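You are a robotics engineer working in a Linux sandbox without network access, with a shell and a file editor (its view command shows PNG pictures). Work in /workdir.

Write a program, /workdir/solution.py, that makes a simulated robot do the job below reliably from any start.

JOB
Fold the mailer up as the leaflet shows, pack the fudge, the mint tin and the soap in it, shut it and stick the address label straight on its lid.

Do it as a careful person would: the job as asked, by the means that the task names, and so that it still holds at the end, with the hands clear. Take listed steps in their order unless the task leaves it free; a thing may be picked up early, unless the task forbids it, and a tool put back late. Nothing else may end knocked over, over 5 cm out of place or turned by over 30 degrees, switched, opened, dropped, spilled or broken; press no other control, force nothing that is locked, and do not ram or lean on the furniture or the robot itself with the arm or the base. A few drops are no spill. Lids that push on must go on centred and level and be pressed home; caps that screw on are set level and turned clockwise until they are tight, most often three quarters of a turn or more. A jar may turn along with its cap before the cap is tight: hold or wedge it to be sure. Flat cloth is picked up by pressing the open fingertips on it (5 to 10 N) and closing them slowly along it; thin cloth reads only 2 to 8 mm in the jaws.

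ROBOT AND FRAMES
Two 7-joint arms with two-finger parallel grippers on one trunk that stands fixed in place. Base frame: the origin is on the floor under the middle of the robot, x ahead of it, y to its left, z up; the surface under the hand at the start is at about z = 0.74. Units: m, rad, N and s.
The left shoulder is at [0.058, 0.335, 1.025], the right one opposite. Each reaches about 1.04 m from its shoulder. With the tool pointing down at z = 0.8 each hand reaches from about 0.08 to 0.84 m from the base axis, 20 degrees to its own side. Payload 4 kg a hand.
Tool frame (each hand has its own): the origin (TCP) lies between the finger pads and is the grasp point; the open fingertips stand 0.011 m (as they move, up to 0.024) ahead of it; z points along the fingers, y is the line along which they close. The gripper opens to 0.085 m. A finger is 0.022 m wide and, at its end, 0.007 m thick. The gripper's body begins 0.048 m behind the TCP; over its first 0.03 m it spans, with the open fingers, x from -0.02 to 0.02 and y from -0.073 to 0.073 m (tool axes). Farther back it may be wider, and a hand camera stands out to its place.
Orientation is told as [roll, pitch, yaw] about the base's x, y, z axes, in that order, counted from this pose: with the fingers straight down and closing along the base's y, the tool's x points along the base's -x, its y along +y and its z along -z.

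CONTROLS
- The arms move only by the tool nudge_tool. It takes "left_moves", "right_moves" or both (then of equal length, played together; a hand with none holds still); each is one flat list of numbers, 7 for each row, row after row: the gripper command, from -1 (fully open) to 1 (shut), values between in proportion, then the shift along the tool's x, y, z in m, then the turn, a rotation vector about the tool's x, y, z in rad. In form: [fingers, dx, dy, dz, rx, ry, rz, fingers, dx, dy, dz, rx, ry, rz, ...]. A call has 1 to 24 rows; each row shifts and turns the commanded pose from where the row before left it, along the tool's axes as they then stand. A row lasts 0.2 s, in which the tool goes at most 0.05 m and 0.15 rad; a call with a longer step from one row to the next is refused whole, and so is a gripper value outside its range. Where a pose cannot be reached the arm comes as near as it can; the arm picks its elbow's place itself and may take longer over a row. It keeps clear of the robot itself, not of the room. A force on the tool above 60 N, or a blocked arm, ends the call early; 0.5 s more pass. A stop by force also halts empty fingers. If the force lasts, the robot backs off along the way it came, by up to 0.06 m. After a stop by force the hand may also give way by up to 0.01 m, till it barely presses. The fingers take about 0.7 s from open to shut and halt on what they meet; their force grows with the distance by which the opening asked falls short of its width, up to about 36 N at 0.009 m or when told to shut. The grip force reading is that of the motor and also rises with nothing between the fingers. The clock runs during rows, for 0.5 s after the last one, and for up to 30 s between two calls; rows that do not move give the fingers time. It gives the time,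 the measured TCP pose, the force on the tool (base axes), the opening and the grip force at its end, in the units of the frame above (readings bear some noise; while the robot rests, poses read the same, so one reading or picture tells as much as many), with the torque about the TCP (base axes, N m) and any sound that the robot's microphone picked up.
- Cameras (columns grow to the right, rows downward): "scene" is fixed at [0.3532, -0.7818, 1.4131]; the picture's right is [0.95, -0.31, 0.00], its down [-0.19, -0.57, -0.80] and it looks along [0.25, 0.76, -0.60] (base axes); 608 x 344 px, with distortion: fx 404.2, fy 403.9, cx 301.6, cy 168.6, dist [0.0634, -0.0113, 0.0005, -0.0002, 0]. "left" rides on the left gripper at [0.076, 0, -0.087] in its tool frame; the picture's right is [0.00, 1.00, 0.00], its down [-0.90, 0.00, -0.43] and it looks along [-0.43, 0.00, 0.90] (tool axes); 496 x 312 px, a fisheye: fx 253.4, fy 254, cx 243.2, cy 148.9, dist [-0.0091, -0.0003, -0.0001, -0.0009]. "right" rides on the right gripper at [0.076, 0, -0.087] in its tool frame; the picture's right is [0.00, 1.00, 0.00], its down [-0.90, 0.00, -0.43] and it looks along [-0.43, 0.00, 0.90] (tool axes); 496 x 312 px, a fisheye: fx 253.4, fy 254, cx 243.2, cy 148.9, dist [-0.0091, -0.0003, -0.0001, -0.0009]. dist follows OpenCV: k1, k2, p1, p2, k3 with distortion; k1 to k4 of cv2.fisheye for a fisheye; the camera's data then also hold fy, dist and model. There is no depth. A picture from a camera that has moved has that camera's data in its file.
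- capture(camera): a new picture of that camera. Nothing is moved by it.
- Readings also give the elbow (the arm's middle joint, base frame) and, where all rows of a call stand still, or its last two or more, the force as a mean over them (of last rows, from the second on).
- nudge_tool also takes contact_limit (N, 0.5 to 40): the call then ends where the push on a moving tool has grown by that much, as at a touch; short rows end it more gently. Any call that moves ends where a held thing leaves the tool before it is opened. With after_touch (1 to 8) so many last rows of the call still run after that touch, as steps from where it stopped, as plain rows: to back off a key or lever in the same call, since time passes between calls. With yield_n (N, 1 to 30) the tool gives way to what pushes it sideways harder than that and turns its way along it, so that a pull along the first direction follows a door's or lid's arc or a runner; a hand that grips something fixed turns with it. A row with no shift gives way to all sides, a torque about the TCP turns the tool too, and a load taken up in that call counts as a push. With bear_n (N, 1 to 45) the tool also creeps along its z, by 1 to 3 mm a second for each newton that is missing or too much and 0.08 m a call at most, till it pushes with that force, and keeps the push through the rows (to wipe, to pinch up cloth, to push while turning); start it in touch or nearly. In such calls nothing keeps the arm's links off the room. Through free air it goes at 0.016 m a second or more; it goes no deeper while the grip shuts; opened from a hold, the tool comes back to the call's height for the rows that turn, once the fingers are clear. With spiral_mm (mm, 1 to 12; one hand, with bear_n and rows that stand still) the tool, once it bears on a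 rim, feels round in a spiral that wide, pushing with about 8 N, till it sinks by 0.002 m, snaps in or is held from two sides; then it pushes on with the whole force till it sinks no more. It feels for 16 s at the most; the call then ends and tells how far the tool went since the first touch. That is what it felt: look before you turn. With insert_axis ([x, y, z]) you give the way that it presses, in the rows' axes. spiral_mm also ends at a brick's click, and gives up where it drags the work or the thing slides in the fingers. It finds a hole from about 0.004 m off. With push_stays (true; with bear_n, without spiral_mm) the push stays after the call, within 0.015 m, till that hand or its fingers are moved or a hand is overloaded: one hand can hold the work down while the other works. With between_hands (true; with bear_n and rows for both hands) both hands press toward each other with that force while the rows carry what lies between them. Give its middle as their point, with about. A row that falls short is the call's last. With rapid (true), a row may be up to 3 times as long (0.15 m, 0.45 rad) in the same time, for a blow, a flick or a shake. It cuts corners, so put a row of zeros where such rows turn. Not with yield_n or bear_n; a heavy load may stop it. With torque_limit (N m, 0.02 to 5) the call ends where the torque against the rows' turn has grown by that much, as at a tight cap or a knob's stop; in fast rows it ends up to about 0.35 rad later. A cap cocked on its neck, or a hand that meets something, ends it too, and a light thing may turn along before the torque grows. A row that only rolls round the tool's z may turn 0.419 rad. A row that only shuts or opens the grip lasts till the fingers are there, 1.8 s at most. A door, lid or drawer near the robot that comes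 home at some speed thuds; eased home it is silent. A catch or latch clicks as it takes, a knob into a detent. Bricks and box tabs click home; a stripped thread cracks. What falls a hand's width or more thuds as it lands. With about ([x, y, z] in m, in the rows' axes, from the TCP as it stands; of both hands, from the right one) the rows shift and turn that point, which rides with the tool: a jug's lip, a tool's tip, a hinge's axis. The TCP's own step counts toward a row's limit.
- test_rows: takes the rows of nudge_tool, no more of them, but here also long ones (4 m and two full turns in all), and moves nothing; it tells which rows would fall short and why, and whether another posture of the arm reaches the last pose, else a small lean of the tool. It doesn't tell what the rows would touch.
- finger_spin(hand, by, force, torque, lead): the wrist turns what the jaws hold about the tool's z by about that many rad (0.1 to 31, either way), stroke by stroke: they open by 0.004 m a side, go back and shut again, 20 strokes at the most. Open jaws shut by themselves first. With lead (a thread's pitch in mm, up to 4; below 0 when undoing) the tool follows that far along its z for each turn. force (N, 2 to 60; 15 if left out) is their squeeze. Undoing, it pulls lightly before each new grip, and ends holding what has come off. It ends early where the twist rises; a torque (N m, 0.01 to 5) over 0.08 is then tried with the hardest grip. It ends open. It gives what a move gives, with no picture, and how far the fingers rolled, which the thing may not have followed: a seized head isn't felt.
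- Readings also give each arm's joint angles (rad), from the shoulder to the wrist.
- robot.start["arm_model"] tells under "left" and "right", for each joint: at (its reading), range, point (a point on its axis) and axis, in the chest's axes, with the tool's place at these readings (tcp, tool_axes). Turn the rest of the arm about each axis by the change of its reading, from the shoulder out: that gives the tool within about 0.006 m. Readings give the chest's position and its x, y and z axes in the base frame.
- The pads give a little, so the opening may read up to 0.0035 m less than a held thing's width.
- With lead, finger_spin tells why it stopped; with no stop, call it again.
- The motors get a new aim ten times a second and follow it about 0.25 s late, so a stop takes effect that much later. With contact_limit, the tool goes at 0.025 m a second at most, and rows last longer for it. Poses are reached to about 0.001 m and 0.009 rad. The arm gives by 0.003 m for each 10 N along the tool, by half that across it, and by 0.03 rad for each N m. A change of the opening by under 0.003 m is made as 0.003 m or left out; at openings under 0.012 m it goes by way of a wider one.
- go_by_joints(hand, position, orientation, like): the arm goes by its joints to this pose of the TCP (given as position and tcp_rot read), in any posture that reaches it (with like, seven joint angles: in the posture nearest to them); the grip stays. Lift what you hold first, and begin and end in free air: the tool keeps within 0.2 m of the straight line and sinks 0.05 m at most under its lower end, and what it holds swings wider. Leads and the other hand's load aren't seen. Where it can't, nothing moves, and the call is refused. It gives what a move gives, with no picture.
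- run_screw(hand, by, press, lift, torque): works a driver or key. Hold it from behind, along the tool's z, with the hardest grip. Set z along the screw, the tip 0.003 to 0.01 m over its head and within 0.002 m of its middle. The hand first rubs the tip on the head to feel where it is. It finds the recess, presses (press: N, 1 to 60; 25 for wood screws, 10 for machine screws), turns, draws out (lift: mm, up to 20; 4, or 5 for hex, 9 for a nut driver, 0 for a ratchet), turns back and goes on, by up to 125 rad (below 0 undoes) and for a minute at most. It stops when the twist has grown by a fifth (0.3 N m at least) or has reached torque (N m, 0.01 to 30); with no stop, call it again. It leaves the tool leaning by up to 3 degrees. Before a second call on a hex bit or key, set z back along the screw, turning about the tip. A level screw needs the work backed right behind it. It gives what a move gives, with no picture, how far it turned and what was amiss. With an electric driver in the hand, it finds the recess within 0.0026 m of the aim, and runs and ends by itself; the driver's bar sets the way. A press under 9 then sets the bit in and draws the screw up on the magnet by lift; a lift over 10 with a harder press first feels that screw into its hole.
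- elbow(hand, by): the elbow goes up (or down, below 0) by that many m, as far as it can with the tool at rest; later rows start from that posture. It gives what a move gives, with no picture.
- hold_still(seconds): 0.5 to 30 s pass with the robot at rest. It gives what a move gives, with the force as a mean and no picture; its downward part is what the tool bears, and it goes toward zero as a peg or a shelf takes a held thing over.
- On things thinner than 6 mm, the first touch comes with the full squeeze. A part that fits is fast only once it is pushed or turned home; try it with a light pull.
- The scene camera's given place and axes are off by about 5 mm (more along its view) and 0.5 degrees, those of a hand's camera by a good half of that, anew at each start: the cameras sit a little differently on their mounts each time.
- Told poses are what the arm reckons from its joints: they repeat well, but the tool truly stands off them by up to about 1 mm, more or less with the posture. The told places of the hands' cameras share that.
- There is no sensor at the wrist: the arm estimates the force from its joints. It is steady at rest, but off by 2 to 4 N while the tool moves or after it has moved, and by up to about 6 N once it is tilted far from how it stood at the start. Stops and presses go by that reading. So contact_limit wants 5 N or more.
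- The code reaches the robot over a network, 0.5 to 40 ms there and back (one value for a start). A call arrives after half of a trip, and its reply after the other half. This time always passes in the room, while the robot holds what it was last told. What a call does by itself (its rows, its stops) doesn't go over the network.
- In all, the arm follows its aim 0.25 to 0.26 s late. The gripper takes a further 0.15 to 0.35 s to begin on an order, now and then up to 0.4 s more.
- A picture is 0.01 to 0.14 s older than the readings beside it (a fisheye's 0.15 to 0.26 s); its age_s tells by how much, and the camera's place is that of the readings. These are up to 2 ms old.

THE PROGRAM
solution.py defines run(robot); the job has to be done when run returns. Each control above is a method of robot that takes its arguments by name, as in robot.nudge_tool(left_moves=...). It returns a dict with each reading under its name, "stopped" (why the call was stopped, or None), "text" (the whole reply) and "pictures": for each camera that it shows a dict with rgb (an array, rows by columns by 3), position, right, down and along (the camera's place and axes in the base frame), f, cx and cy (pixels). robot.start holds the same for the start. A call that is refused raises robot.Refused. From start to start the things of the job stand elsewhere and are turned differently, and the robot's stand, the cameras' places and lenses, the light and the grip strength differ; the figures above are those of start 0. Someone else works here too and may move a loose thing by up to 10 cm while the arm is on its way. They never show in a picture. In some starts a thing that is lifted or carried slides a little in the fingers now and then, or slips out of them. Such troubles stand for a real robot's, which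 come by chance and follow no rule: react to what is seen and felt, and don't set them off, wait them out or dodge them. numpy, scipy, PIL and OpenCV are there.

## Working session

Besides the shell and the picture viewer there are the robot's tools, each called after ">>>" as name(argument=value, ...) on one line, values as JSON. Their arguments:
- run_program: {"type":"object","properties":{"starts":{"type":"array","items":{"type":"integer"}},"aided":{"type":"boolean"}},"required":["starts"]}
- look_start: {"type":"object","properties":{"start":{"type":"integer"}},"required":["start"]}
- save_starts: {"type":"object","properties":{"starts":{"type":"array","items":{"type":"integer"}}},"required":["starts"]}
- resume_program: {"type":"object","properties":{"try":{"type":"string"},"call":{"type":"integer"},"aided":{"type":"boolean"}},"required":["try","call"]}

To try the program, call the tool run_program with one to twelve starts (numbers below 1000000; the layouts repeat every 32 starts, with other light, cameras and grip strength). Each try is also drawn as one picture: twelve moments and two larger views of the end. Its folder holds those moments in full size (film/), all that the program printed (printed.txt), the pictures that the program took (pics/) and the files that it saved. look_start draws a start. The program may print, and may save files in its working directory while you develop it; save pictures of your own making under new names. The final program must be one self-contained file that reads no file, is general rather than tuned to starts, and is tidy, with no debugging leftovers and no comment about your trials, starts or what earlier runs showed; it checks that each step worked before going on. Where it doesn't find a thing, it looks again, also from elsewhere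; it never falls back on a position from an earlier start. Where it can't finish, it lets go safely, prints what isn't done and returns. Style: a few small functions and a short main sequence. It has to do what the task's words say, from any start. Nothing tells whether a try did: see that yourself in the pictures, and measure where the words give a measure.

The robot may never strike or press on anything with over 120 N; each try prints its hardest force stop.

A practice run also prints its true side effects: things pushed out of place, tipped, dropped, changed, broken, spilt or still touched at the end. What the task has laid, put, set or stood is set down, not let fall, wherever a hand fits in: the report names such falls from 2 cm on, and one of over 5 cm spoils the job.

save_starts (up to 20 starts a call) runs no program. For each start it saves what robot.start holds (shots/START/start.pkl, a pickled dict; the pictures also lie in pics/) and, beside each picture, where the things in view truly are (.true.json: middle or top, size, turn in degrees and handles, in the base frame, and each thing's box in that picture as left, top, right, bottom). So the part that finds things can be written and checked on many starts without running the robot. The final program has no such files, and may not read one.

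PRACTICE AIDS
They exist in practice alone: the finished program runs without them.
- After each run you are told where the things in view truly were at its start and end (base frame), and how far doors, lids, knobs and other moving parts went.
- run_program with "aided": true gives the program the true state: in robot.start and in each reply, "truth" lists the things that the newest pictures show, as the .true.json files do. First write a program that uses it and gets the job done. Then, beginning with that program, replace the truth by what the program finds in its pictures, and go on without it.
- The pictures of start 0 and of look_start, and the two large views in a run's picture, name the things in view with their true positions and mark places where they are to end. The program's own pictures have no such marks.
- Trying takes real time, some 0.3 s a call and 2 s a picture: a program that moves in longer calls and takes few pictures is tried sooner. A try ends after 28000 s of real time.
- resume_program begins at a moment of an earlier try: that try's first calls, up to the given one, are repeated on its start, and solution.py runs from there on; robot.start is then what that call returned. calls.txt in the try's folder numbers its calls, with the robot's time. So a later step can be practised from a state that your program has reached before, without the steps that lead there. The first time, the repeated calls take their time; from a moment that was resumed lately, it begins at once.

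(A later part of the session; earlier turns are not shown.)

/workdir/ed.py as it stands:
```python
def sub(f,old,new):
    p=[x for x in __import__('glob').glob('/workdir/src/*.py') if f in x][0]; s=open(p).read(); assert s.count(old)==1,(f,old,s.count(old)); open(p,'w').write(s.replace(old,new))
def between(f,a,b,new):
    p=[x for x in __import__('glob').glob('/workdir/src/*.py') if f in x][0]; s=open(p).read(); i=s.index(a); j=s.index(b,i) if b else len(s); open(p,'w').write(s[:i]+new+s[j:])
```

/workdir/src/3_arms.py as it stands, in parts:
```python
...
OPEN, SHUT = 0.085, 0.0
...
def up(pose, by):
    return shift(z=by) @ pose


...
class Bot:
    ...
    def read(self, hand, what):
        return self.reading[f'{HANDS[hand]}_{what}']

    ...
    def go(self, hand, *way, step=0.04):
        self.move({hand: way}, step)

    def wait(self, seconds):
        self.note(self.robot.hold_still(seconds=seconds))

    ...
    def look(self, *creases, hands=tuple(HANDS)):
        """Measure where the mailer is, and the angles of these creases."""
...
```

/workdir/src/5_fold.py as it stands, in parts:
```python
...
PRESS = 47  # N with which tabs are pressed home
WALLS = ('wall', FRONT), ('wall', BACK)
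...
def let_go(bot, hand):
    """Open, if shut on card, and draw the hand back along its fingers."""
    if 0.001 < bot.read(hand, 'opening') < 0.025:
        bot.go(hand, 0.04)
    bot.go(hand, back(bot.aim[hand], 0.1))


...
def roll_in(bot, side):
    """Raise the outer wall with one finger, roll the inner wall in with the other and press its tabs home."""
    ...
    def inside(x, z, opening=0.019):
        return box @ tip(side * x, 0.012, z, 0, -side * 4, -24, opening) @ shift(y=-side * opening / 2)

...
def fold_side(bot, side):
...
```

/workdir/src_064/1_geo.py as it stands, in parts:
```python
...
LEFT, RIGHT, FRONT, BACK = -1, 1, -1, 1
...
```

>>> resume_program(try="065_start109", call=275, aided=true)

```text
start 109: the program ran to its end; ended at 550 s after 27 calls; force stops 0; side effects: post box right front ear is still touched; post box right back ear is still touched; picture: runs/070_start109/film.png
truly, at the start (base frame, m): mailer middle [0.545, -0.205, 0.741], turned -30.0 degrees; fudge middle [0.453, 0.086, 0.748], turned 165.0 degrees; mailer inside top [0.547, -0.201, 0.743], turned -30.0 degrees; mint tin middle [0.66, 0.157, 0.748], turned -96.0 degrees; soap middle [0.479, 0.366, 0.748], turned -151.0 degrees; address label middle [0.497, -0.449, 0.816], turned -88.0 degrees; mailer front wall middle [0.498, -0.286, 0.741], turned to 0.0 degrees (shut 90.0, open 0.0); mailer left front ear middle [0.393, -0.224, 0.741], turned to -0.0 degrees (shut 90.0, open 0.0); mailer left outer wall middle [0.429, -0.139, 0.741], turned to -0.0 degrees (shut 90.0, open 0.0); mailer left wall top middle [0.396, -0.12, 0.741], turned to -0.0 degrees (shut 90.0, open 0.0); mailer right front ear middle [0.604, -0.345, 0.741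], turned to -0.0 degrees (shut 90.0, open 0.0); label feeder middle [0.53, -0.447, 0.777], turned -88.0 degrees; mailer back wall middle [0.591, -0.123, 0.741], turned to -0.0 degrees (shut 90.0, open 0.0); mailer right outer wall middle [0.66, -0.271, 0.741], turned to -0.0 degrees (shut 90.0, open 0.0); mailer left back ear middle [0.485, -0.064, 0.741], turned to 0.0 degrees (shut 90.0, open 0.0); mailer left inner wall middle [0.364, -0.101, 0.741], turned to -0.0 degrees (shut 90.0, open 0.0)
truly, at the end (base frame, m): mailer middle [0.526, 0.029, 0.742], turned -89.0 degrees; fudge middle [0.634, 0.387, 0.748], turned 166.0 degrees; mailer inside top [0.53, 0.029, 0.743], turned -89.0 degrees; mint tin middle [0.728, 0.303, 0.748], turned -96.0 degrees; soap middle [0.464, 0.412, 0.748], turned -151.0 degrees; address label middle [0.497, -0.449, 0.816], turned -88.0 degrees; mailer right front ear middle [0.496, -0.067, 0.774], turned to 89.7 degrees (shut 90.0, open 0.0); mailer right back ear middle [0.56, -0.066, 0.774], turned to 89.7 degrees (shut 90.0, open 0.0); mailer right outer wall middle [0.529, -0.104, 0.742], turned to 0.7 degrees (shut 90.0, open 0.0); mailer right wall top middle [0.53, -0.142, 0.742], turned to 0.3 degrees (shut 90.0, open 0.0); mailer front wall middle [0.467, 0.027, 0.776], turned to 90.5 degrees (shut 90.0, open 0.0); mailer back wall middle [0.585, 0.03, 0.776], turned to 90.6 degrees (shut 90.0, open 0.0); mailer right lid wing middle [0.588, -0.083, 0.868], turned to 0.1 degrees (shut 90.0, open 0.0); mailer right inner wall middle [0.531, -0.179, 0.743], turned to 0.2 degrees (shut 90.0, open 0.0); mailer lid middle [0.585, 0.03, 0.868], turned to -1.4 degrees (shut 90.0, open 0.0); mailer left inner wall middle [0.524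, 0.12, 0.776], turned to 87.0 degrees (shut 90.0, open 0.0)
truly, parts that move: mailer front wall turns from 90 (shut) to 0 (open) degrees: 0 at the start, 0 to 92 on the way, 90.5 at the end; mailer left front ear turns from 90 (shut) to 0 (open) degrees: -0 at the start, -0 to 90.2 on the way, 89.5 at the end; mailer left outer wall turns from 90 (shut) to 0 (open) degrees: -0 at the start, -0 to 90.5 on the way, 89.6 at the end; mailer left wall top turns from 90 (shut) to 0 (open) degrees: -0 at the start, -0 to -0 on the way, -0 at the end; mailer right front ear turns from 90 (shut) to 0 (open) degrees: -0 at the start, -0 to 91.5 on the way, 89.7 at the end; mailer back wall turns from 90 (shut) to 0 (open) degrees: -0 at the start, -0 to 92.1 on the way, 90.6 at the end; mailer right outer wall turns from 90 (shut) to 0 (open) degrees: -0 at the start, -0 to 0.7 on the way, 0.7 at the end; mailer left back ear turns from 90 (shut) to 0 (open) degrees: 0 at the start, 0 to 90.2 on the way, 89.5 at the end
```

>>> resume_program(try="065_start98", call=239, aided=true)

```text
start 98: the program ran to its end; ended at 486 s after 26 calls; force stops 0; side effects: post box right front ear is still touched; post box right back ear is still touched; picture: runs/071_start98/film.png
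truly, at the start (base frame, m): mailer middle [0.487, -0.051, 0.741], turned -85.0 degrees; fudge middle [0.73, 0.322, 0.748], turned -153.0 degrees; mailer inside top [0.491, -0.051, 0.743], turned -85.0 degrees; mint tin middle [0.586, 0.228, 0.748], turned 65.0 degrees; soap middle [0.455, 0.276, 0.748], turned -112.0 degrees; address label middle [0.493, -0.422, 0.816], turned -105.0 degrees; mailer right outer wall middle [0.5, -0.184, 0.741], turned to -0.0 degrees (shut 90.0, open 0.0); mailer right wall top middle [0.503, -0.221, 0.741], turned to 0.0 degrees (shut 90.0, open 0.0); mailer right back ear middle [0.59, -0.163, 0.741], turned to 0.0 degrees (shut 90.0, open 0.0); mailer right inner wall middle [0.507, -0.258, 0.741], turned to 0.0 degrees (shut 90.0, open 0.0); mailer right front ear middle [0.407, -0.181, 0.741], turned to -0.0 degrees (shut 90.0, open 0.0); mailer back wall middle [0.58, -0.042, 0.741], turned to -0.0 degrees (shut 90.0, open 0.0); mailer front wall middle [0.394, -0.06, 0.741], turned to 0.0 degrees (shut 90.0, open 0.0); mailer right lid wing middle [0.682, -0.146, 0.741], turned to 0.0 degrees (shut 90.0, open 0.0); mailer left inner wall middle [0.467, 0.156, 0.741], turned to 0.0 degrees (shut 90.0, open 0.0); mailer lid middle [0.672, -0.034, 0.741], turned to -0.0 degrees (shut 90.0, open 0.0)
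truly, at the end (base frame, m): mailer middle [0.521, 0.03, 0.742], turned -91.0 degrees; fudge middle [0.73, 0.322, 0.748], turned -153.0 degrees; mailer inside top [0.525, 0.03, 0.743], turned -91.0 degrees; mint tin middle [0.607, 0.389, 0.748], turned 65.0 degrees; soap middle [0.404, 0.342, 0.748], turned -112.0 degrees; address label middle [0.493, -0.422, 0.816], turned -105.0 degrees; mailer right front ear middle [0.487, -0.065, 0.774], turned to 89.6 degrees (shut 90.0, open 0.0); mailer right back ear middle [0.552, -0.066, 0.774], turned to 89.7 degrees (shut 90.0, open 0.0); mailer right outer wall middle [0.519, -0.103, 0.742], turned to 0.4 degrees (shut 90.0, open 0.0); mailer right wall top middle [0.519, -0.141, 0.742], turned to 0.3 degrees (shut 90.0, open 0.0); mailer front wall middle [0.462, 0.03, 0.776], turned to 90.9 degrees (shut 90.0, open 0.0); mailer back wall middle [0.579, 0.029, 0.776], turned to 90.9 degrees (shut 90.0, open 0.0); mailer right lid wing middle [0.578, -0.084, 0.868], turned to 0.0 degrees (shut 90.0, open 0.0); mailer right inner wall middle [0.518, -0.178, 0.743], turned to 0.1 degrees (shut 90.0, open 0.0); mailer lid middle [0.579, 0.029, 0.868], turned to -1.4 degrees (shut 90.0, open 0.0); mailer left inner wall middle [0.522, 0.121, 0.776], turned to 87.0 degrees (shut 90.0, open 0.0)
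truly, parts that move: mailer right outer wall turns from 90 (shut) to 0 (open) degrees: -0 at the start, -0 to 0.4 on the way, 0.4 at the end; mailer right wall top turns from 90 (shut) to 0 (open) degrees: 0 at the start, 0 to 0.3 on the way, 0.3 at the end; mailer right back ear turns from 90 (shut) to 0 (open) degrees: 0 at the start, 0 to 91.6 on the way, 89.7 at the end; mailer right inner wall turns from 90 (shut) to 0 (open) degrees: 0 at the start, 0 to 0.1 on the way, 0.1 at the end; mailer right front ear turns from 90 (shut) to 0 (open) degrees: -0 at the start, -0 to 91.6 on the way, 89.6 at the end; mailer back wall turns from 90 (shut) to 0 (open) degrees: -0 at the start, -0 to 92.1 on the way, 90.9 at the end; mailer front wall turns from 90 (shut) to 0 (open) degrees: 0 at the start, 0 to 92 on the way, 90.9 at the end; mailer right lid wing turns from 90 (shut) to 0 (open) degrees: 0 at the start, 0 to 0 on the way, 0 at the end
```

```bash
cd /workdir && for r in runs/070* runs/071*; do ./mv ${r#runs/} 0 999 | tail -21 | head -17 | sed 's/<t1:[0-9]*//; s/ \(R[a-z]*\|T\|Lid\|Lw\|L.e\)=[-0-9.]*//g'; done
```

```text
284 roll_in:837 Li=121.4
285 roll_in:838 l:e1,-2,1 F0,-3,-1 w19 g2 | (0.526, 0.031, -89.0, 0) Li=125.1 Lo=90.5
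286 roll_in:839 l:e0,-5,0 F0,-7,0 w20 g3 | (0.525, 0.034, -89.0, 0) Li=124.8
287 roll_in:840 l:e1,-5,9 F-3,-4,17 w19 g0 | (0.525, 0.033, -89.0, 0) Lo=90.3 Li=117.9
288 roll_in:841 l:e1,-6,9 F-2,-4,13 w14 g4 Lo=90.2 Li=113.9
289 roll_in:844 l:e1,-6,12 F-4,-2,21 w14 g3 Li=113.5
290 roll_in:844 l:e1,-6,14 F-6,-2,24 w14 g3 Lo=90.1 Li=112.9
291 roll_in:844 l:e2,-6,15 F-6,-2,27 w14 g2 Lo=89.9 Li=89.3 F=91.1 B=91.1
   >> 291 roll_in:844 heard: click, click
292 roll_in:844 l:e2,-7,18 F-7,-1,34 w13 g1 Lo=90.3 Li=88.8 F=91.0 B=91.0
293 roll_in:844 l:e2,-7,20 F-8,-1,40 w13 g1 Li=86.3 F=90.9 B=90.9
294 roll_in:844 l:e1,-7,23 F-8,0,44 w13 g1
295 roll_in:844 l:e1,-7,26 F-10,1,50 w13 g0 F=90.8 B=90.8
296 roll_in:845 F=90.5 B=90.6
297 roll_in:846 l:e0,-1,0 F1,-2,-3 w13 g1 | (0.526, 0.031, -89.0, 1) Lo=89.7 Li=87.0
298 roll_in:847 l:e1,0,0 F-1,0,-1 w40 g0 | (0.527, 0.028, -89.0, 0) Lo=89.6
299 roll_in:848 l:e0,0,0 F1,1,-2 w40 g0 | (0.526, 0.029, -89.0, 0)
247 roll_in:836 l:e-1,-1,0 F-2,0,-1 w9 g30 | (0.52, 0.028, -90.0, 0) Li=122.6 Lt=56.9
248 roll_in:837 | (0.52, 0.029, -90.0, 0) Li=121.5 Lt=58.0
249 roll_in:838 l:e0,-3,2 F-2,-4,1 w20 g2 | (0.521, 0.032, -91.0, 0) Li=125.5 Lo=90.5 Lt=48.0
250 roll_in:839 l:e-1,-6,1 F-2,-7,1 w20 g3 | (0.52, 0.035, -91.0, 0) Li=124.9 Lt=51.4
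251 roll_in:840 l:e0,-5,9 F-3,-6,16 w19 g0 | (0.52, 0.034, -91.0, 0) Lo=90.4 Li=120.1 Lt=58.8
252 roll_in:841 l:e0,-7,9 F-3,-6,15 w14 g4 Lo=90.3 Li=116.5 Lt=63.3 F=91.2
253 roll_in:844 l:e0,-7,11 F-4,-5,21 w14 g4 Li=115.1 Lt=64.7
254 roll_in:844 l:e0,-7,14 F-6,-4,27 w14 g3 Li=114.3 Lt=65.5
255 roll_in:844 l:e0,-7,17 F-6,-3,31 w14 g3 Lo=90.2 Li=113.4 Lt=66.5
256 roll_in:844 l:e0,-7,20 F-9,-2,36 w14 g3 Lo=90.1 Li=112.3 Lt=67.6
257 roll_in:844 l:e0,-7,23 F-10,-1,43 w14 g3 Lo=90.0 Li=111.2 Lt=68.8
258 roll_in:844 l:e0,-7,25 F-11,0,48 w14 g2 Li=110.4 Lt=69.7
259 roll_in:845 Li=85.8 Lt=94.6 F=90.9
   >> 259 roll_in:845 heard: click, click
260 roll_in:846 l:e0,-1,0 F-1,-4,0 w14 g1 | (0.521, 0.032, -91.0, 1) Lo=89.7 Li=86.9 Lt=93.4
261 roll_in:847 l:e0,0,1 F-1,-1,0 w40 g0 | (0.521, 0.03, -91.0, 0) Lo=89.6 Li=87.0 Lt=92.4
262 roll_in:848 l:e0,0,0 F-2,0,3 w40 g0
```

```bash
cd /workdir && ./mv 065_start98 212 220; for r in runs/065* runs/062*; do echo ${r#runs/} $(awk '/ clamp:/{on=1} /== lift_outer\(-1/{exit} on' $r/moves.txt | grep -v look | grep -o " [FB]=[0-9]*" | tr -d '\n'); done; cat > x1.py <<'E'

def t1(bot):
    bot.go(RIGHT, up(bot.aim[RIGHT], 0.002), step=0.005)
    roll_in(bot, LEFT)
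def STEPS(): return [t1]
def withdraw(bot): pass
E
./mk2 resume=065_start109:275 resume=065_start98:239 resume=065_start97:260 resume=065_start112:271 x1.py
```

```text
213 clamp:775 r:e-1,0,0 F3,0,1 w40 g0
214 clamp:776 r:e-1,0,0 F2,0,1 w3 g34 Rfe=90
215 clamp:780 r:e-1,2,23 F-10,-8,42 w3 g34 | (0.519, 0.03, -90.0, 0) Rbe=91 F=92 B=92
216 clamp:781 r:e-1,1,-1 F2,0,0 w3 g34 | (0.519, 0.029, -90.0, 1)
217 look:446 l:e0,-1,0 F0,-1,0 w40 g0
218 look:447 | (0.519, 0.03, -90.0, 1)
  look 219 (519,30,-89.9) q1.00 err 0.3,-0.1,0.1 F=87/92 B=92/92
220 lift_edge:673 l:e1,-1,-1 F1,-2,1 w0 g32 | (0.52, 0.03, -90.0, 1)
065_start102 F=92 B=92
065_start103 F=92 B=91
065_start104 F=92 B=92
065_start106 F=92 B=92
065_start107 F=92 B=92
065_start109 F=92 B=92
065_start110 F=87 B=92 B=91
065_start111 F=92 B=92 F=91 B=91
065_start112 F=92 B=92
065_start97 F=92 B=92
065_start98 F=92 B=92
065_start99 F=88 B=92
062_start100 F=85 B=92 B=91
062_start101 F=90 B=92 F=89 B=91
062_start103 F=86 B=92
062_start104 F=92 B=92 F=91
062_start105 F=92 B=92 F=91 B=91
062_start106
062_start108 F=84 B=92
062_start109
062_start110 F=83 B=92 B=91
062_start120 F=86 B=92
062_start97
062_start99 F=92 B=92
1243 lines
```

>>> resume_program(try="065_start98", call=239, aided=true)

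```text
start 98: the program ran to its end; ended at 485 s after 28 calls; force stops 0; side effects: post box right front ear is still touched; post box right back ear is still touched; picture: runs/072_start98/film.png
truly, at the start (base frame, m): mailer middle [0.487, -0.051, 0.741], turned -85.0 degrees; fudge middle [0.73, 0.322, 0.748], turned -153.0 degrees; mailer inside top [0.491, -0.051, 0.743], turned -85.0 degrees; mint tin middle [0.586, 0.228, 0.748], turned 65.0 degrees; soap middle [0.455, 0.276, 0.748], turned -112.0 degrees; address label middle [0.493, -0.422, 0.816], turned -105.0 degrees; mailer right outer wall middle [0.5, -0.184, 0.741], turned to -0.0 degrees (shut 90.0, open 0.0); mailer right wall top middle [0.503, -0.221, 0.741], turned to 0.0 degrees (shut 90.0, open 0.0); mailer right back ear middle [0.59, -0.163, 0.741], turned to 0.0 degrees (shut 90.0, open 0.0); mailer right inner wall middle [0.507, -0.258, 0.741], turned to 0.0 degrees (shut 90.0, open 0.0); mailer right front ear middle [0.407, -0.181, 0.741], turned to -0.0 degrees (shut 90.0, open 0.0); mailer back wall middle [0.58, -0.042, 0.741], turned to -0.0 degrees (shut 90.0, open 0.0); mailer front wall middle [0.394, -0.06, 0.741], turned to 0.0 degrees (shut 90.0, open 0.0); mailer right lid wing middle [0.682, -0.146, 0.741], turned to 0.0 degrees (shut 90.0, open 0.0); mailer left inner wall middle [0.467, 0.156, 0.741], turned to 0.0 degrees (shut 90.0, open 0.0); mailer lid middle [0.672, -0.034, 0.741], turned to -0.0 degrees (shut 90.0, open 0.0)
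truly, at the end (base frame, m): mailer middle [0.521, 0.03, 0.743], turned -91.0 degrees; fudge middle [0.73, 0.322, 0.748], turned -153.0 degrees; mailer inside top [0.525, 0.03, 0.745], turned -91.0 degrees; mint tin middle [0.607, 0.389, 0.748], turned 65.0 degrees; soap middle [0.404, 0.342, 0.748], turned -112.0 degrees; address label middle [0.493, -0.422, 0.816], turned -105.0 degrees; mailer right front ear middle [0.488, -0.065, 0.776], turned to 89.6 degrees (shut 90.0, open 0.0); mailer right back ear middle [0.552, -0.066, 0.776], turned to 89.7 degrees (shut 90.0, open 0.0); mailer right outer wall middle [0.519, -0.103, 0.744], turned to 0.0 degrees (shut 90.0, open 0.0); mailer right wall top middle [0.519, -0.141, 0.744], turned to 0.3 degrees (shut 90.0, open 0.0); mailer front wall middle [0.462, 0.03, 0.778], turned to 90.9 degrees (shut 90.0, open 0.0); mailer back wall middle [0.579, 0.029, 0.778], turned to 90.9 degrees (shut 90.0, open 0.0); mailer right lid wing middle [0.578, -0.083, 0.87], turned to 0.0 degrees (shut 90.0, open 0.0); mailer right inner wall middle [0.518, -0.178, 0.744], turned to 0.1 degrees (shut 90.0, open 0.0); mailer lid middle [0.579, 0.029, 0.869], turned to -1.4 degrees (shut 90.0, open 0.0); mailer left inner wall middle [0.522, 0.121, 0.778], turned to 86.6 degrees (shut 90.0, open 0.0)
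truly, parts that move: mailer right outer wall turns from 90 (shut) to 0 (open) degrees: -0 at the start, -0 to -0 on the way, 0 at the end; mailer right wall top turns from 90 (shut) to 0 (open) degrees: 0 at the start, 0 to 0.3 on the way, 0.3 at the end; mailer right back ear turns from 90 (shut) to 0 (open) degrees: 0 at the start, 0 to 91.9 on the way, 89.7 at the end; mailer right inner wall turns from 90 (shut) to 0 (open) degrees: 0 at the start, 0 to 0.1 on the way, 0.1 at the end; mailer right front ear turns from 90 (shut) to 0 (open) degrees: -0 at the start, -0 to 91.9 on the way, 89.6 at the end; mailer back wall turns from 90 (shut) to 0 (open) degrees: -0 at the start, -0 to 92.1 on the way, 90.9 at the end; mailer front wall turns from 90 (shut) to 0 (open) degrees: 0 at the start, 0 to 92 on the way, 90.9 at the end; mailer right lid wing turns from 90 (shut) to 0 (open) degrees: 0 at the start, 0 to 0 on the way, 0 at the end
```

```bash
cd /workdir && for r in runs/072*; do ./mv ${r#runs/} 0 999 | sed 's/<t1:[0-9]*//; s/ \(R[a-z]*\|T\|Lid\|Lw\|L.e\)=[-0-9.]*//g'; done
```

```text
240:1170 t444 r:e-1,0,-1 F0,-2,-2 w3 g34 | (0.52, 0.029, -90.0, 1) F=92 B=92
241 roll_in:829 l:e0,0,0 F-3,1,-1 w85 g0 Li=79.9 Lt=5.9 Lo=19.2
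242 roll_in:830 l:e0,0,1 F-2,0,-1 w85 g0 Li=92.8 Lt=6.0 Lo=19.9
243 roll_in:831 l:e-1,0,1 F-2,1,-1 w85 g1 | (0.52, 0.028, -90.0, 1) Li=92.5 Lo=54.6
244 roll_in:832 l:e0,0,1 F-2,-2,0 w36 g1 | (0.52, 0.029, -90.0, 1) Lt=4.0 Li=91.0 Lo=55.4
245 roll_in:833 l:e0,2,1 F-2,6,0 w37 g2 | (0.521, 0.023, -90.0, 1) Lt=2.8 Li=89.9 Lo=80.4
246 roll_in:834 l:e0,1,1 F0,1,2 w37 g1 | (0.52, 0.028, -90.0, 1) Lt=8.1 Li=124.9 Lo=88.6
247 roll_in:835 l:e-1,0,1 F-2,1,4 w37 g1 | (0.521, 0.028, -91.0, 1) Li=138.6 Lo=90.4 Lt=12.2 B=91.3
248 roll_in:836 l:e-1,0,0 F-3,-1,1 w9 g39 | (0.521, 0.029, -90.0, 1) Li=123.0 Lo=90.5 Lt=56.5
249 roll_in:837 | (0.521, 0.029, -91.0, 1) Li=121.7 Lo=90.4 Lt=57.8
250 roll_in:838 l:e-1,-2,1 F-2,-4,2 w19 g1 | (0.521, 0.032, -91.0, 1) Li=125.0 Lo=90.5 Lt=50.0
251 roll_in:839 l:e-1,-5,1 F-2,-8,2 w20 g2 | (0.52, 0.034, -91.0, 1) Li=124.2 Lt=53.2
252 roll_in:840 l:e0,-5,9 F-4,-7,16 w19 g1 | (0.521, 0.033, -91.0, 1) Lo=90.4 Li=120.1 Lt=59.5
253 roll_in:841 l:e0,-6,9 F-4,-7,14 w15 g6 | (0.521, 0.033, -91.0, 0) Lo=90.3 Li=116.4 Lt=63.4 F=91.2
254 roll_in:844 l:e0,-6,11 F-6,-6,21 w14 g4 Li=115.2 Lt=64.6
255 roll_in:844 l:e0,-7,14 F-6,-5,25 w14 g4 Li=114.6 Lt=65.3
256 roll_in:844 l:e0,-7,17 F-8,-4,31 w14 g4 Lo=90.2 Li=113.7 Lt=66.2
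257 roll_in:844 l:e0,-6,20 F-9,-3,37 w14 g4 Li=112.6 Lt=67.3
258 roll_in:844 l:e0,-7,20 F-9,-3,38 w14 g2 | (0.521, 0.033, -91.0, 1) Lo=90.0 Li=85.8 Lt=94.6 F=91.1
   >> 258 roll_in:844 heard: click, click
259 roll_in:844 l:e0,-7,23 F-10,-2,44 w14 g2 Lo=90.1 F=91.0
260 roll_in:844 l:e0,-7,26 F-10,-2,49 w14 g2 Lo=90.0
261 roll_in:845 F=90.9
262 roll_in:846 l:e-1,-1,1 F-1,-2,1 w14 g1 | (0.521, 0.032, -91.0, 1) Lo=89.7 Li=86.6 Lt=93.8
263 roll_in:847 l:e0,0,0 F-1,-1,1 w40 g0 | (0.521, 0.03, -91.0, 0) Lo=89.6 Lt=92.8
264 roll_in:848 l:e0,0,1 F0,-1,2 w40 g0
265 look:449 l:e-1,0,0 F0,-1,0 w40 g0
  look 267 (522,30,-91.1) q0.94 err 1.1,-0.4,-0.1 Lo=92
== call 267 t485
== end call 267
```

```bash
cd /workdir && python3 - <<'E'
from ed import *
between('5_fold',"    bot.go(side, inside(0.1, 0.003), step=0.004)","    bot.go(side, inside(0.091, 0.02))","""    bot.go(side, inside(0.1, 0.003), step=0.004)
    bot.go(side, 0.013, inside(0.1, 0), inside(0.1, -0.003))
    bot.go(-side, 0.02)  # frees the front and back walls, which may wedge the side between them
    for z in np.arange(-0.006, -0.025, -0.003):
        if norm(bot.read(side, 'ft_force')) < PRESS:
            bot.go(side, inside(0.1, z))
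    bot.wait(2)
    bot.go(-side, SHUT)
""")
E
cat > x1.py <<'E'

def t1(bot):
    roll_in(bot, LEFT)
    let_go(bot, RIGHT)
    bot.look(*WALLS)
    fold_side(bot, RIGHT)
def STEPS(): return [t1]
def withdraw(bot): pass
E
./mk2 resume=065_start109:275 resume=065_start98:239 resume=065_start97:260 resume=065_start112:271 x1.py
```

```text
1247 lines
```

>>> resume_program(try="065_start98", call=239, aided=true)

```text
start 98: the program ran to its end; ended at 594 s after 93 calls; force stops 0; side effects: none; picture: runs/073_start98/film.png
truly, at the start (base frame, m): mailer middle [0.487, -0.051, 0.741], turned -85.0 degrees; fudge middle [0.73, 0.322, 0.748], turned -153.0 degrees; mailer inside top [0.491, -0.051, 0.743], turned -85.0 degrees; mint tin middle [0.586, 0.228, 0.748], turned 65.0 degrees; soap middle [0.455, 0.276, 0.748], turned -112.0 degrees; address label middle [0.493, -0.422, 0.816], turned -105.0 degrees; mailer right outer wall middle [0.5, -0.184, 0.741], turned to -0.0 degrees (shut 90.0, open 0.0); mailer right wall top middle [0.503, -0.221, 0.741], turned to 0.0 degrees (shut 90.0, open 0.0); mailer right back ear middle [0.59, -0.163, 0.741], turned to 0.0 degrees (shut 90.0, open 0.0); mailer right inner wall middle [0.507, -0.258, 0.741], turned to 0.0 degrees (shut 90.0, open 0.0); mailer right front ear middle [0.407, -0.181, 0.741], turned to -0.0 degrees (shut 90.0, open 0.0); mailer back wall middle [0.58, -0.042, 0.741], turned to -0.0 degrees (shut 90.0, open 0.0); mailer front wall middle [0.394, -0.06, 0.741], turned to 0.0 degrees (shut 90.0, open 0.0); mailer right lid wing middle [0.682, -0.146, 0.741], turned to 0.0 degrees (shut 90.0, open 0.0); mailer left inner wall middle [0.467, 0.156, 0.741],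 turned to 0.0 degrees (shut 90.0, open 0.0); mailer lid middle [0.672, -0.034, 0.741], turned to -0.0 degrees (shut 90.0, open 0.0)
truly, at the end (base frame, m): mailer middle [0.528, 0.027, 0.741], turned -90.0 degrees; fudge middle [0.73, 0.322, 0.748], turned -153.0 degrees; mailer inside top [0.532, 0.027, 0.743], turned -90.0 degrees; mint tin middle [0.607, 0.389, 0.748], turned 65.0 degrees; soap middle [0.404, 0.342, 0.748], turned -112.0 degrees; address label middle [0.493, -0.422, 0.816], turned -105.0 degrees; mailer left lid wing middle [0.586, 0.14, 0.868], turned to -1.4 degrees (shut 90.0, open 0.0); mailer right lid wing middle [0.586, -0.086, 0.868], turned to 0.0 degrees (shut 90.0, open 0.0); mailer left wall top middle [0.527, 0.122, 0.811], turned to 89.6 degrees (shut 90.0, open 0.0); mailer right wall top middle [0.528, -0.068, 0.81], turned to 92.5 degrees (shut 90.0, open 0.0); mailer tuck flap middle [0.587, 0.027, 0.956], turned to 0.0 degrees (shut 90.0, open 0.0); mailer left outer wall middle [0.527, 0.126, 0.776], turned to 89.6 degrees (shut 90.0, open 0.0); mailer left inner wall middle [0.527, 0.118, 0.777], turned to 89.8 degrees (shut 90.0, open 0.0); mailer right outer wall middle [0.528, -0.072, 0.776], turned to 89.6 degrees (shut 90.0, open 0.0); mailer right inner wall middle [0.528, -0.064, 0.776], turned to 86.9 degrees (shut 90.0, open 0.0); label feeder middle [0.525, -0.43, 0.777], turned -105.0 degrees
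truly, parts that move: mailer right outer wall turns from 90 (shut) to 0 (open) degrees: -0 at the start, -0 to 90.5 on the way, 89.6 at the end; mailer right wall top turns from 90 (shut) to 0 (open) degrees: 0 at the start, 0 to 94 on the way, 92.5 at the end; mailer right back ear turns from 90 (shut) to 0 (open) degrees: 0 at the start, 0 to 91.6 on the way, 89.5 at the end; mailer right inner wall turns from 90 (shut) to 0 (open) degrees: 0 at the start, 0 to 154.4 on the way, 86.9 at the end; mailer right front ear turns from 90 (shut) to 0 (open) degrees: -0 at the start, -0 to 91.6 on the way, 89.6 at the end; mailer back wall turns from 90 (shut) to 0 (open) degrees: -0 at the start, -0 to 92.1 on the way, 90.7 at the end; mailer front wall turns from 90 (shut) to 0 (open) degrees: 0 at the start, 0 to 92 on the way, 90.7 at the end; mailer right lid wing turns from 90 (shut) to 0 (open) degrees: 0 at the start, 0 to 0 on the way, 0 at the end
```

```bash
cd /workdir && for r in runs/073*; do ./mv ${r#runs/} 0 999 | sed 's/<t1:[0-9]*//; s/ \(R.e\|Rw\|T\|Lid\|Lw\|L.e\)=[-0-9.]*//g' | grep "roll_in:8[45]\|heard\|look \|fold_side"; done
```

```text
251 roll_in:840 l:e0,-4,9 F-2,-7,16 w19 g2 | (0.52, 0.034, -91.0, 0) Lo=90.4 Li=119.9 Lt=59.6
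252 roll_in:841 l:e0,-6,14 F-5,-6,28 w14 g4 Lo=90.3 Li=113.9 Lt=66.0 F=91.2
253 roll_in:842 r:e-2,4,-1 F-2,0,-1 w20 g0 Lo=90.1 Li=112.4 Lt=67.5
254 roll_in:845 l:e0,-6,17 F-6,-5,32 w14 g4 Lo=90.0 Li=111.8 Lt=68.2
255 roll_in:845 l:e0,-6,20 F-7,-4,38 w14 g3 | (0.521, 0.034, -91.0, 0) Li=111.2 Lt=68.8
256 roll_in:845 l:e0,-6,23 F-9,-3,44 w14 g3 Li=110.6 Lt=69.4
257 roll_in:845 l:e0,-6,26 F-11,-2,50 w14 g2 Li=110.2 Lt=69.9
258 roll_in:846 Lo=89.9 Li=109.6 Lt=70.4
259 roll_in:847 r:e-2,4,-1 F-2,2,-1 w3 g34 Lo=89.7 Li=85.5 Lt=94.9 Ro=0.2 F=91.0
   >> 259 roll_in:847 heard: click, click
260 roll_in:848 l:e0,0,1 F0,-2,1 w14 g0 | (0.521, 0.033, -91.0, 0) Lo=89.6 Li=86.8 Lt=92.7 Ro=0.5
261 roll_in:849 l:e0,0,1 F0,-2,2 w40 g0 Lt=92.6
262 roll_in:850 l:e0,0,1 F-1,0,2 w40 g0
  look 265 (522,33,-91.0) q0.97 err 1.2,-0.3,-0.0 Lo=91
  look 271 (522,32,-91.3) q0.98 err 1.0,-1.0,-0.3 F=95 B=91
  look 277 (522,30,-91.5) q1.00 err 0.5,-1.3,-0.5 F=94/91 B=91/91
  look 289 (523,32,-91.4) q0.99 err 1.4,-0.0,-0.4 Ri=98
  look 297 (523,31,-91.5) q1.00 err 1.3,-0.8,-0.5 Ro=19 Ri=86
309 roll_in:840 r:e0,4,9 F-2,4,13 w19 g2 | (0.522, 0.027, -91.0, 0) Ro=90.4 Lo=89.6 Li=88.5 Ri=119.8 Lt=92.0 Rt=59.8
310 roll_in:841 r:e0,6,13 F-2,5,21 w14 g4 Ro=90.3 Ri=98.8 Li=88.6 Lt=91.9 Rt=81.5
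   >> 310 roll_in:841 heard: click, click
311 roll_in:842 l:e0,-5,4 F1,0,1 w20 g0 | (0.522, 0.026, -91.0, 0) Li=88.7 Lt=90.7
312 roll_in:845 r:e0,6,16 F-3,5,24 w14 g3 Ri=96.8 Rt=83.6
313 roll_in:845 r:e0,6,18 F-5,4,30 w14 g3 Ri=92.6 Rt=87.8
314 roll_in:845 r:e0,6,21 F-6,3,35 w14 g2 Ro=90.4 Ri=89.8 Rt=90.6
315 roll_in:845 r:e0,7,24 F-7,2,40 w14 g2 Ri=87.1 Rt=93.2
316 roll_in:845 r:e0,7,26 F-8,0,46 w14 g2 Ri=86.3 Rt=94.0
317 roll_in:845 r:e0,7,29 F-9,-1,52 w14 g1
319 roll_in:847 l:e0,-6,4 F-2,0,4 w10 g39 Li=89.7 Lo=89.9
320 roll_in:848 r:e-1,0,0 F1,-1,0 w14 g0 | (0.523, 0.026, -91.0, 0) Ri=86.9 Ro=90.1 Rt=92.5
321 roll_in:849 r:e-1,0,0 F1,0,0 w40 g0 Lo=89.8 Ro=89.6
322 roll_in:850 r:e-1,-1,0 F0,2,0 w40 g0
  look 325 (525,25,-91.4) q0.99 err 1.6,-1.2,-0.4 Ro=89
326 fold_side:869 l:e0,-1,1 F-2,-2,3 w10 g39 | (0.527, 0.026, -90.0, 0)
  look 332 (528,26,-90.1) q0.99 err 0.4,-0.8,-0.1 F=91 B=90 Ro=89/90
```

```bash
cd /workdir && python3 - <<'E'
from ed import *
between('5_fold',"    bot.go(side, inside(0.1, 0.003), step=0.004)","    bot.go(side, inside(0.091, 0.02))","""    bot.go(side, inside(0.1, 0.006), step=0.004)
    if side == LEFT:
        bot.go(RIGHT, 0.012)  # the clamped ears keep the front and back walls a little too far in
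    bot.go(side, 0.013)
    for z in np.arange(0, -0.025, -0.003):
        if norm(bot.read(side, 'ft_force')) < PRESS:
            bot.go(side, inside(0.1, z))
    bot.wait(2)
    bot.go(-side, SHUT)
""")
E
cat > x1.py <<'E'

def t1(bot):
    roll_in(bot, LEFT)
def STEPS(): return [t1]
def withdraw(bot): pass
E
./mk2 resume=065_start109:275 resume=065_start98:239 resume=065_start97:260 resume=065_start112:271 x1.py
```

```text
1245 lines
```

>>> resume_program(try="065_start98", call=239, aided=true)

```text
start 98: the program ran to its end; ended at 485 s after 28 calls; force stops 0; side effects: post box right front ear is still touched; post box right back ear is still touched; picture: runs/074_start98/film.png
truly, at the start (base frame, m): mailer middle [0.487, -0.051, 0.741], turned -85.0 degrees; fudge middle [0.73, 0.322, 0.748], turned -153.0 degrees; mailer inside top [0.491, -0.051, 0.743], turned -85.0 degrees; mint tin middle [0.586, 0.228, 0.748], turned 65.0 degrees; soap middle [0.455, 0.276, 0.748], turned -112.0 degrees; address label middle [0.493, -0.422, 0.816], turned -105.0 degrees; mailer right outer wall middle [0.5, -0.184, 0.741], turned to -0.0 degrees (shut 90.0, open 0.0); mailer right wall top middle [0.503, -0.221, 0.741], turned to 0.0 degrees (shut 90.0, open 0.0); mailer right back ear middle [0.59, -0.163, 0.741], turned to 0.0 degrees (shut 90.0, open 0.0); mailer right inner wall middle [0.507, -0.258, 0.741], turned to 0.0 degrees (shut 90.0, open 0.0); mailer right front ear middle [0.407, -0.181, 0.741], turned to -0.0 degrees (shut 90.0, open 0.0); mailer back wall middle [0.58, -0.042, 0.741], turned to -0.0 degrees (shut 90.0, open 0.0); mailer front wall middle [0.394, -0.06, 0.741], turned to 0.0 degrees (shut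 90.0, open 0.0); mailer right lid wing middle [0.682, -0.146, 0.741], turned to 0.0 degrees (shut 90.0, open 0.0); mailer left inner wall middle [0.467, 0.156, 0.741], turned to 0.0 degrees (shut 90.0, open 0.0); mailer lid middle [0.672, -0.034, 0.741], turned to -0.0 degrees (shut 90.0, open 0.0)
truly, at the end (base frame, m): mailer middle [0.525, 0.034, 0.742], turned -89.0 degrees; fudge middle [0.73, 0.322, 0.748], turned -153.0 degrees; mailer inside top [0.529, 0.034, 0.743], turned -89.0 degrees; mint tin middle [0.607, 0.389, 0.748], turned 65.0 degrees; soap middle [0.404, 0.342, 0.748], turned -112.0 degrees; address label middle [0.493, -0.422, 0.816], turned -105.0 degrees; mailer right front ear middle [0.494, -0.062, 0.774], turned to 88.9 degrees (shut 90.0, open 0.0); mailer right back ear middle [0.558, -0.061, 0.774], turned to 88.8 degrees (shut 90.0, open 0.0); mailer right outer wall middle [0.527, -0.099, 0.742], turned to 0.2 degrees (shut 90.0, open 0.0); mailer right wall top middle [0.527, -0.137, 0.742], turned to 0.3 degrees (shut 90.0, open 0.0); mailer front wall middle [0.467, 0.033, 0.776], turned to 90.9 degrees (shut 90.0, open 0.0); mailer right inner wall middle [0.528, -0.174, 0.742], turned to 0.1 degrees (shut 90.0, open 0.0); mailer right lid wing middle [0.585, -0.078, 0.868], turned to 0.0 degrees (shut 90.0, open 0.0); mailer back wall middle [0.584, 0.035, 0.776], turned to 90.9 degrees (shut 90.0, open 0.0); mailer lid middle [0.583, 0.035, 0.868], turned to -1.3 degrees (shut 90.0, open 0.0); mailer left inner wall middle [0.524, 0.125, 0.776], turned to 86.4 degrees (shut 90.0, open 0.0)
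truly, parts that move: mailer right outer wall turns from 90 (shut) to 0 (open) degrees: -0 at the start, -0 to 0.3 on the way, 0.2 at the end; mailer right wall top turns from 90 (shut) to 0 (open) degrees: 0 at the start, 0 to 0.3 on the way, 0.3 at the end; mailer right back ear turns from 90 (shut) to 0 (open) degrees: 0 at the start, 0 to 91.7 on the way, 88.8 at the end; mailer right inner wall turns from 90 (shut) to 0 (open) degrees: 0 at the start, 0 to 0.1 on the way, 0.1 at the end; mailer right front ear turns from 90 (shut) to 0 (open) degrees: -0 at the start, -0 to 91.8 on the way, 88.9 at the end; mailer back wall turns from 90 (shut) to 0 (open) degrees: -0 at the start, -0 to 92.1 on the way, 90.9 at the end; mailer front wall turns from 90 (shut) to 0 (open) degrees: 0 at the start, 0 to 92 on the way, 90.9 at the end; mailer right lid wing turns from 90 (shut) to 0 (open) degrees: 0 at the start, 0 to 0 on the way, 0 at the end
```

>>> resume_program(try="065_start109", call=275, aided=true)

```text
start 109: the program ran to its end; ended at 551 s after 29 calls; force stops 0; side effects: post box right front ear is still touched; post box right back ear is still touched; picture: runs/075_start109/film.png
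truly, at the start (base frame, m): mailer middle [0.545, -0.205, 0.741], turned -30.0 degrees; fudge middle [0.453, 0.086, 0.748], turned 165.0 degrees; mailer inside top [0.547, -0.201, 0.743], turned -30.0 degrees; mint tin middle [0.66, 0.157, 0.748], turned -96.0 degrees; soap middle [0.479, 0.366, 0.748], turned -151.0 degrees; address label middle [0.497, -0.449, 0.816], turned -88.0 degrees; mailer front wall middle [0.498, -0.286, 0.741], turned to 0.0 degrees (shut 90.0, open 0.0); mailer left front ear middle [0.393, -0.224, 0.741], turned to -0.0 degrees (shut 90.0, open 0.0); mailer left outer wall middle [0.429, -0.139, 0.741], turned to -0.0 degrees (shut 90.0, open 0.0); mailer left wall top middle [0.396, -0.12, 0.741], turned to -0.0 degrees (shut 90.0, open 0.0); mailer right front ear middle [0.604, -0.345, 0.741], turned to -0.0 degrees (shut 90.0, open 0.0); label feeder middle [0.53, -0.447, 0.777], turned -88.0 degrees; mailer back wall middle [0.591, -0.123, 0.741], turned to -0.0 degrees (shut 90.0, open 0.0); mailer right outer wall middle [0.66, -0.271, 0.741], turned to -0.0 degrees (shut 90.0, open 0.0); mailer left back ear middle [0.485, -0.064, 0.741], turned to 0.0 degrees (shut 90.0, open 0.0); mailer left inner wall middle [0.364, -0.101, 0.741], turned to -0.0 degrees (shut 90.0, open 0.0)
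truly, at the end (base frame, m): mailer middle [0.529, 0.032, 0.742], turned -88.0 degrees; fudge middle [0.634, 0.387, 0.748], turned 166.0 degrees; mailer inside top [0.533, 0.032, 0.743], turned -88.0 degrees; mint tin middle [0.728, 0.303, 0.748], turned -96.0 degrees; soap middle [0.464, 0.412, 0.748], turned -151.0 degrees; address label middle [0.497, -0.449, 0.816], turned -88.0 degrees; mailer right front ear middle [0.5, -0.064, 0.775], turned to 89.5 degrees (shut 90.0, open 0.0); mailer right back ear middle [0.566, -0.062, 0.775], turned to 89.4 degrees (shut 90.0, open 0.0); mailer right outer wall middle [0.534, -0.101, 0.742], turned to 0.0 degrees (shut 90.0, open 0.0); mailer right wall top middle [0.536, -0.139, 0.742], turned to 0.3 degrees (shut 90.0, open 0.0); mailer front wall middle [0.47, 0.03, 0.776], turned to 89.0 degrees (shut 90.0, open 0.0); mailer back wall middle [0.589, 0.034, 0.776], turned to 89.8 degrees (shut 90.0, open 0.0); mailer right inner wall middle [0.537, -0.176, 0.742], turned to 0.2 degrees (shut 90.0, open 0.0); mailer right lid wing middle [0.594, -0.078, 0.868], turned to 0.1 degrees (shut 90.0, open 0.0); mailer lid middle [0.59, 0.034, 0.868], turned to -1.2 degrees (shut 90.0, open 0.0); mailer left inner wall middle [0.526, 0.124, 0.776], turned to 86.5 degrees (shut 90.0, open 0.0)
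truly, parts that move: mailer front wall turns from 90 (shut) to 0 (open) degrees: 0 at the start, 0 to 92 on the way, 89 at the end; mailer left front ear turns from 90 (shut) to 0 (open) degrees: -0 at the start, -0 to 90.2 on the way, 89.5 at the end; mailer left outer wall turns from 90 (shut) to 0 (open) degrees: -0 at the start, -0 to 90.5 on the way, 89.6 at the end; mailer left wall top turns from 90 (shut) to 0 (open) degrees: -0 at the start, -0 to -0 on the way, -0 at the end; mailer right front ear turns from 90 (shut) to 0 (open) degrees: -0 at the start, -0 to 91.4 on the way, 89.5 at the end; mailer back wall turns from 90 (shut) to 0 (open) degrees: -0 at the start, -0 to 92.1 on the way, 89.8 at the end; mailer right outer wall turns from 90 (shut) to 0 (open) degrees: -0 at the start, -0 to 0.6 on the way, 0 at the end; mailer left back ear turns from 90 (shut) to 0 (open) degrees: 0 at the start, 0 to 90.2 on the way, 89.5 at the end
```

```bash
cd /workdir && for r in runs/074* runs/075*; do ./mv ${r#runs/} 0 999 | sed 's/<t1:[0-9]*//; s/ \(R.e\|R[wo]\|T\|Lid\|Lw\|L.e\)=[-0-9.]*//g' | grep "roll_in:8[45]\|heard\|look \|fold_side"; done
```

```text
251 roll_in:840 l:e0,-4,7 F-2,-6,9 w19 g2 | (0.52, 0.034, -91.0, 0) Lo=90.4 Li=121.7 Lt=57.5
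252 roll_in:842 r:e-1,3,0 F-1,-1,-1 w12 g0 | (0.521, 0.035, -91.0, 0) Li=119.8 Lt=59.8
253 roll_in:843 l:e1,-2,6 F-2,-4,8 w14 g3 | (0.524, 0.039, -89.0, 0) Lo=90.3 Li=118.4 Lt=61.3
254 roll_in:846 l:e1,-2,12 F-5,-2,19 w14 g1 Li=115.1 Lt=64.7
255 roll_in:846 l:e1,-2,14 F-4,-2,24 w14 g1 Li=114.4 Lt=65.4 F=91.2
256 roll_in:846 l:e1,-2,17 F-6,0,30 w14 g1 Lo=90.2 Li=113.4 Lt=66.5
257 roll_in:846 l:e1,-2,20 F-7,1,36 w14 g1 Lo=90.1 Li=112.2 Lt=67.7
258 roll_in:846 l:e1,-2,23 F-11,2,43 w13 g0 Lo=90.0 Li=111.0 Lt=69.0
259 roll_in:846 l:e1,-2,26 F-10,2,48 w13 g1 Li=109.9 Lt=69.8
260 roll_in:847 Lo=89.9 Li=108.8 Lt=70.6
261 roll_in:848 r:e-2,6,0 F0,4,-1 w3 g34 Li=86.0 Lo=90.3 Lt=94.4 F=91.0
   >> 261 roll_in:848 heard: click, click
262 roll_in:849 l:e-1,0,0 F-1,0,0 w13 g0 | (0.524, 0.034, -89.0, 0) Li=86.4 Lo=89.6 Lt=93.0
263 roll_in:850 l:e-1,0,1 F-1,-1,1 w40 g0 | (0.525, 0.034, -89.0, 0)
264 roll_in:851 l:e-1,0,1 F1,-1,1 w40 g0 F=90.9
  look 267 (526,35,-89.8) q0.95 err 1.3,0.5,-0.8 Lo=92
287 roll_in:840 l:e1,-4,7 F-1,-4,11 w19 g2 | (0.525, 0.033, -89.0, 0) Lo=90.4 Li=121.5
288 roll_in:842 r:e-1,3,0 F-1,1,-2 w12 g0 Li=119.9
289 roll_in:843 l:e2,-2,6 F1,-3,9 w14 g2 | (0.528, 0.037, -88.0, 0) Lo=90.3 Li=117.7 F=91.0
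290 roll_in:846 l:e1,-3,10 F-2,-2,18 w14 g1 Lo=89.9 Li=99.7 B=90.0 F=89.2
   >> 290 roll_in:846 heard: click, click
291 roll_in:846 l:e1,-3,12 F-3,-2,23 w13 g0 Lo=90.0 Li=94.5
292 roll_in:846 l:e1,-3,15 F-6,-1,29 w13 g0 Lo=90.3 Li=91.3
293 roll_in:846 l:e1,-4,18 F-7,1,34 w13 g0 Lo=90.4 Li=87.7
294 roll_in:846 l:e1,-4,20 F-7,0,38 w13 g0 Li=86.4
295 roll_in:846 l:e1,-4,23 F-9,2,45 w13 g0 Li=86.3
296 roll_in:846 l:e2,-4,26 F-10,3,51 w13 g0
297 roll_in:847 Li=86.2
298 roll_in:848 r:e-1,5,0 F2,3,-2 w3 g37 F=89.1 B=89.9
299 roll_in:849 l:e1,1,-1 F0,1,-2 w13 g0 | (0.529, 0.033, -87.0, 0) Li=86.5 Lo=89.6 F=89.0
300 roll_in:850 l:e1,0,0 F-1,1,-1 w40 g0 | (0.529, 0.033, -88.0, 0)
301 roll_in:851 l:e0,1,0 F1,0,-4 w40 g0 | (0.529, 0.032, -88.0, 0)
  look 304 (531,33,-88.3) q0.86 err 1.8,0.7,-0.3 Lo=99
```

```bash
cd /workdir && for r in runs/065*; do echo ${r#runs/} $(awk '/ pull_upright:/{on=1} /clamp:780/{exit} on' $r/moves.txt | grep -v "^  look" | grep -o " [FB]=[0-9]*" | tr -d '\n'); done; ./mv 065_start98 192 215 | cut -c1-120; grep "== " runs/065_start98/log.txt | head -12
```

```text
065_start102 B=92 B=84 F=92 B=81 F=86
065_start103 B=92 B=83 F=92 B=81 F=86
065_start104 B=92 B=84 F=92 B=82 F=85
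065_start106 B=92 B=84 F=92 B=82 F=86
065_start107 B=92 B=84 F=92 B=82 F=86
065_start109 B=92 B=83 F=92 B=82 F=86
065_start110 B=92 B=83 F=92 B=81 F=85
065_start111 B=92 B=83 F=92 B=81 F=85
065_start112 B=92 B=83 F=91 B=81 F=86
065_start97 B=92 B=84 F=92 B=82 F=85
065_start98 B=92 B=83 F=92 B=81 F=85
065_start99 B=92 B=84 F=92 B=82 F=85
193 pull_upright:759 l:e0,0,0 F0,-1,1 w40 g0
194 pull_upright:760 l:e0,0,0 F0,-1,1 w3 g34 | (0.519, 0.031, -90.0, 0) Lbe=90
195 pull_upright:761 l:e1,0,3 F2,0,5 w3 g34 | (0.52, 0.03, -90.0, 1) B=92
197 pull_upright:763 l:e2,-1,3 F0,0,0 w40 g0 | (0.52, 0.029, -90.0, 0) B=83
198 pull_upright:764 l:e0,0,0 F-1,0,1 w40 g0
199 look:446 l:e0,1,0 F-1,-1,-1 w40 g0 r:e0,0,0 F1,-2,0 w0 g31
  look 202 (519,29,-89.9) q1.00 err -0.9,0.2,0.1 F=77 B=83 Lfe=90/91 Lbe=96 Rfe=90/93 Rbe=91/90
== pull_upright(1,) call 202
203 pull_upright:759 l:e1,0,0 F0,0,1 w40 g0
204 pull_upright:760 l:e0,0,0 F0,-1,1 w3 g34 | (0.519, 0.029, -90.0, 0) Lfe=90
205 pull_upright:761 l:e0,0,0 F-1,-1,0 w3 g34 | (0.518, 0.029, -90.0, 0) F=92 B=81
206 pull_upright:762 | (0.519, 0.029, -90.0, 0)
207 pull_upright:763 l:e0,0,0 F-1,-2,0 w40 g0 F=85
208 pull_upright:764 l:e0,-1,0 F-1,-1,-2 w40 g0
209 look:446 l:e-1,0,1 F-1,-2,-1 w40 g0 r:e0,0,0 F0,0,0 w0 g31
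  look 212 (519,29,-90.4) q1.00 err 0.2,0.1,-0.4 F=87 B=82 Lfe=90/90 Lbe=97 Rfe=90/92 Rbe=92/90
== pull_upright(-1,) call 212
213 clamp:775 r:e-1,0,0 F3,0,1 w40 g0
214 clamp:776 r:e-1,0,0 F2,0,1 w3 g34 Rfe=90
215 clamp:780 r:e-1,2,23 F-10,-8,42 w3 g34 | (0.519, 0.03, -90.0, 0) Rbe=91 F=92 B=92
== room call 62 t77
== lay_out call 74 t92
== lift_ear(1,) call 87 t117
== raise_wall(1,) call 100 t153
== lift_ear(-1,) call 129 t198
== raise_wall(-1,) call 142 t235
== fold_ears(-1,) call 175 t305
== fold_ears(1,) call 192 t358
== pull_upright(1,) call 202 t373
== pull_upright(-1,) call 212 t390
== bend_inner(-1,) call 231 t429
== lift_outer(-1,) call 239 t443
```

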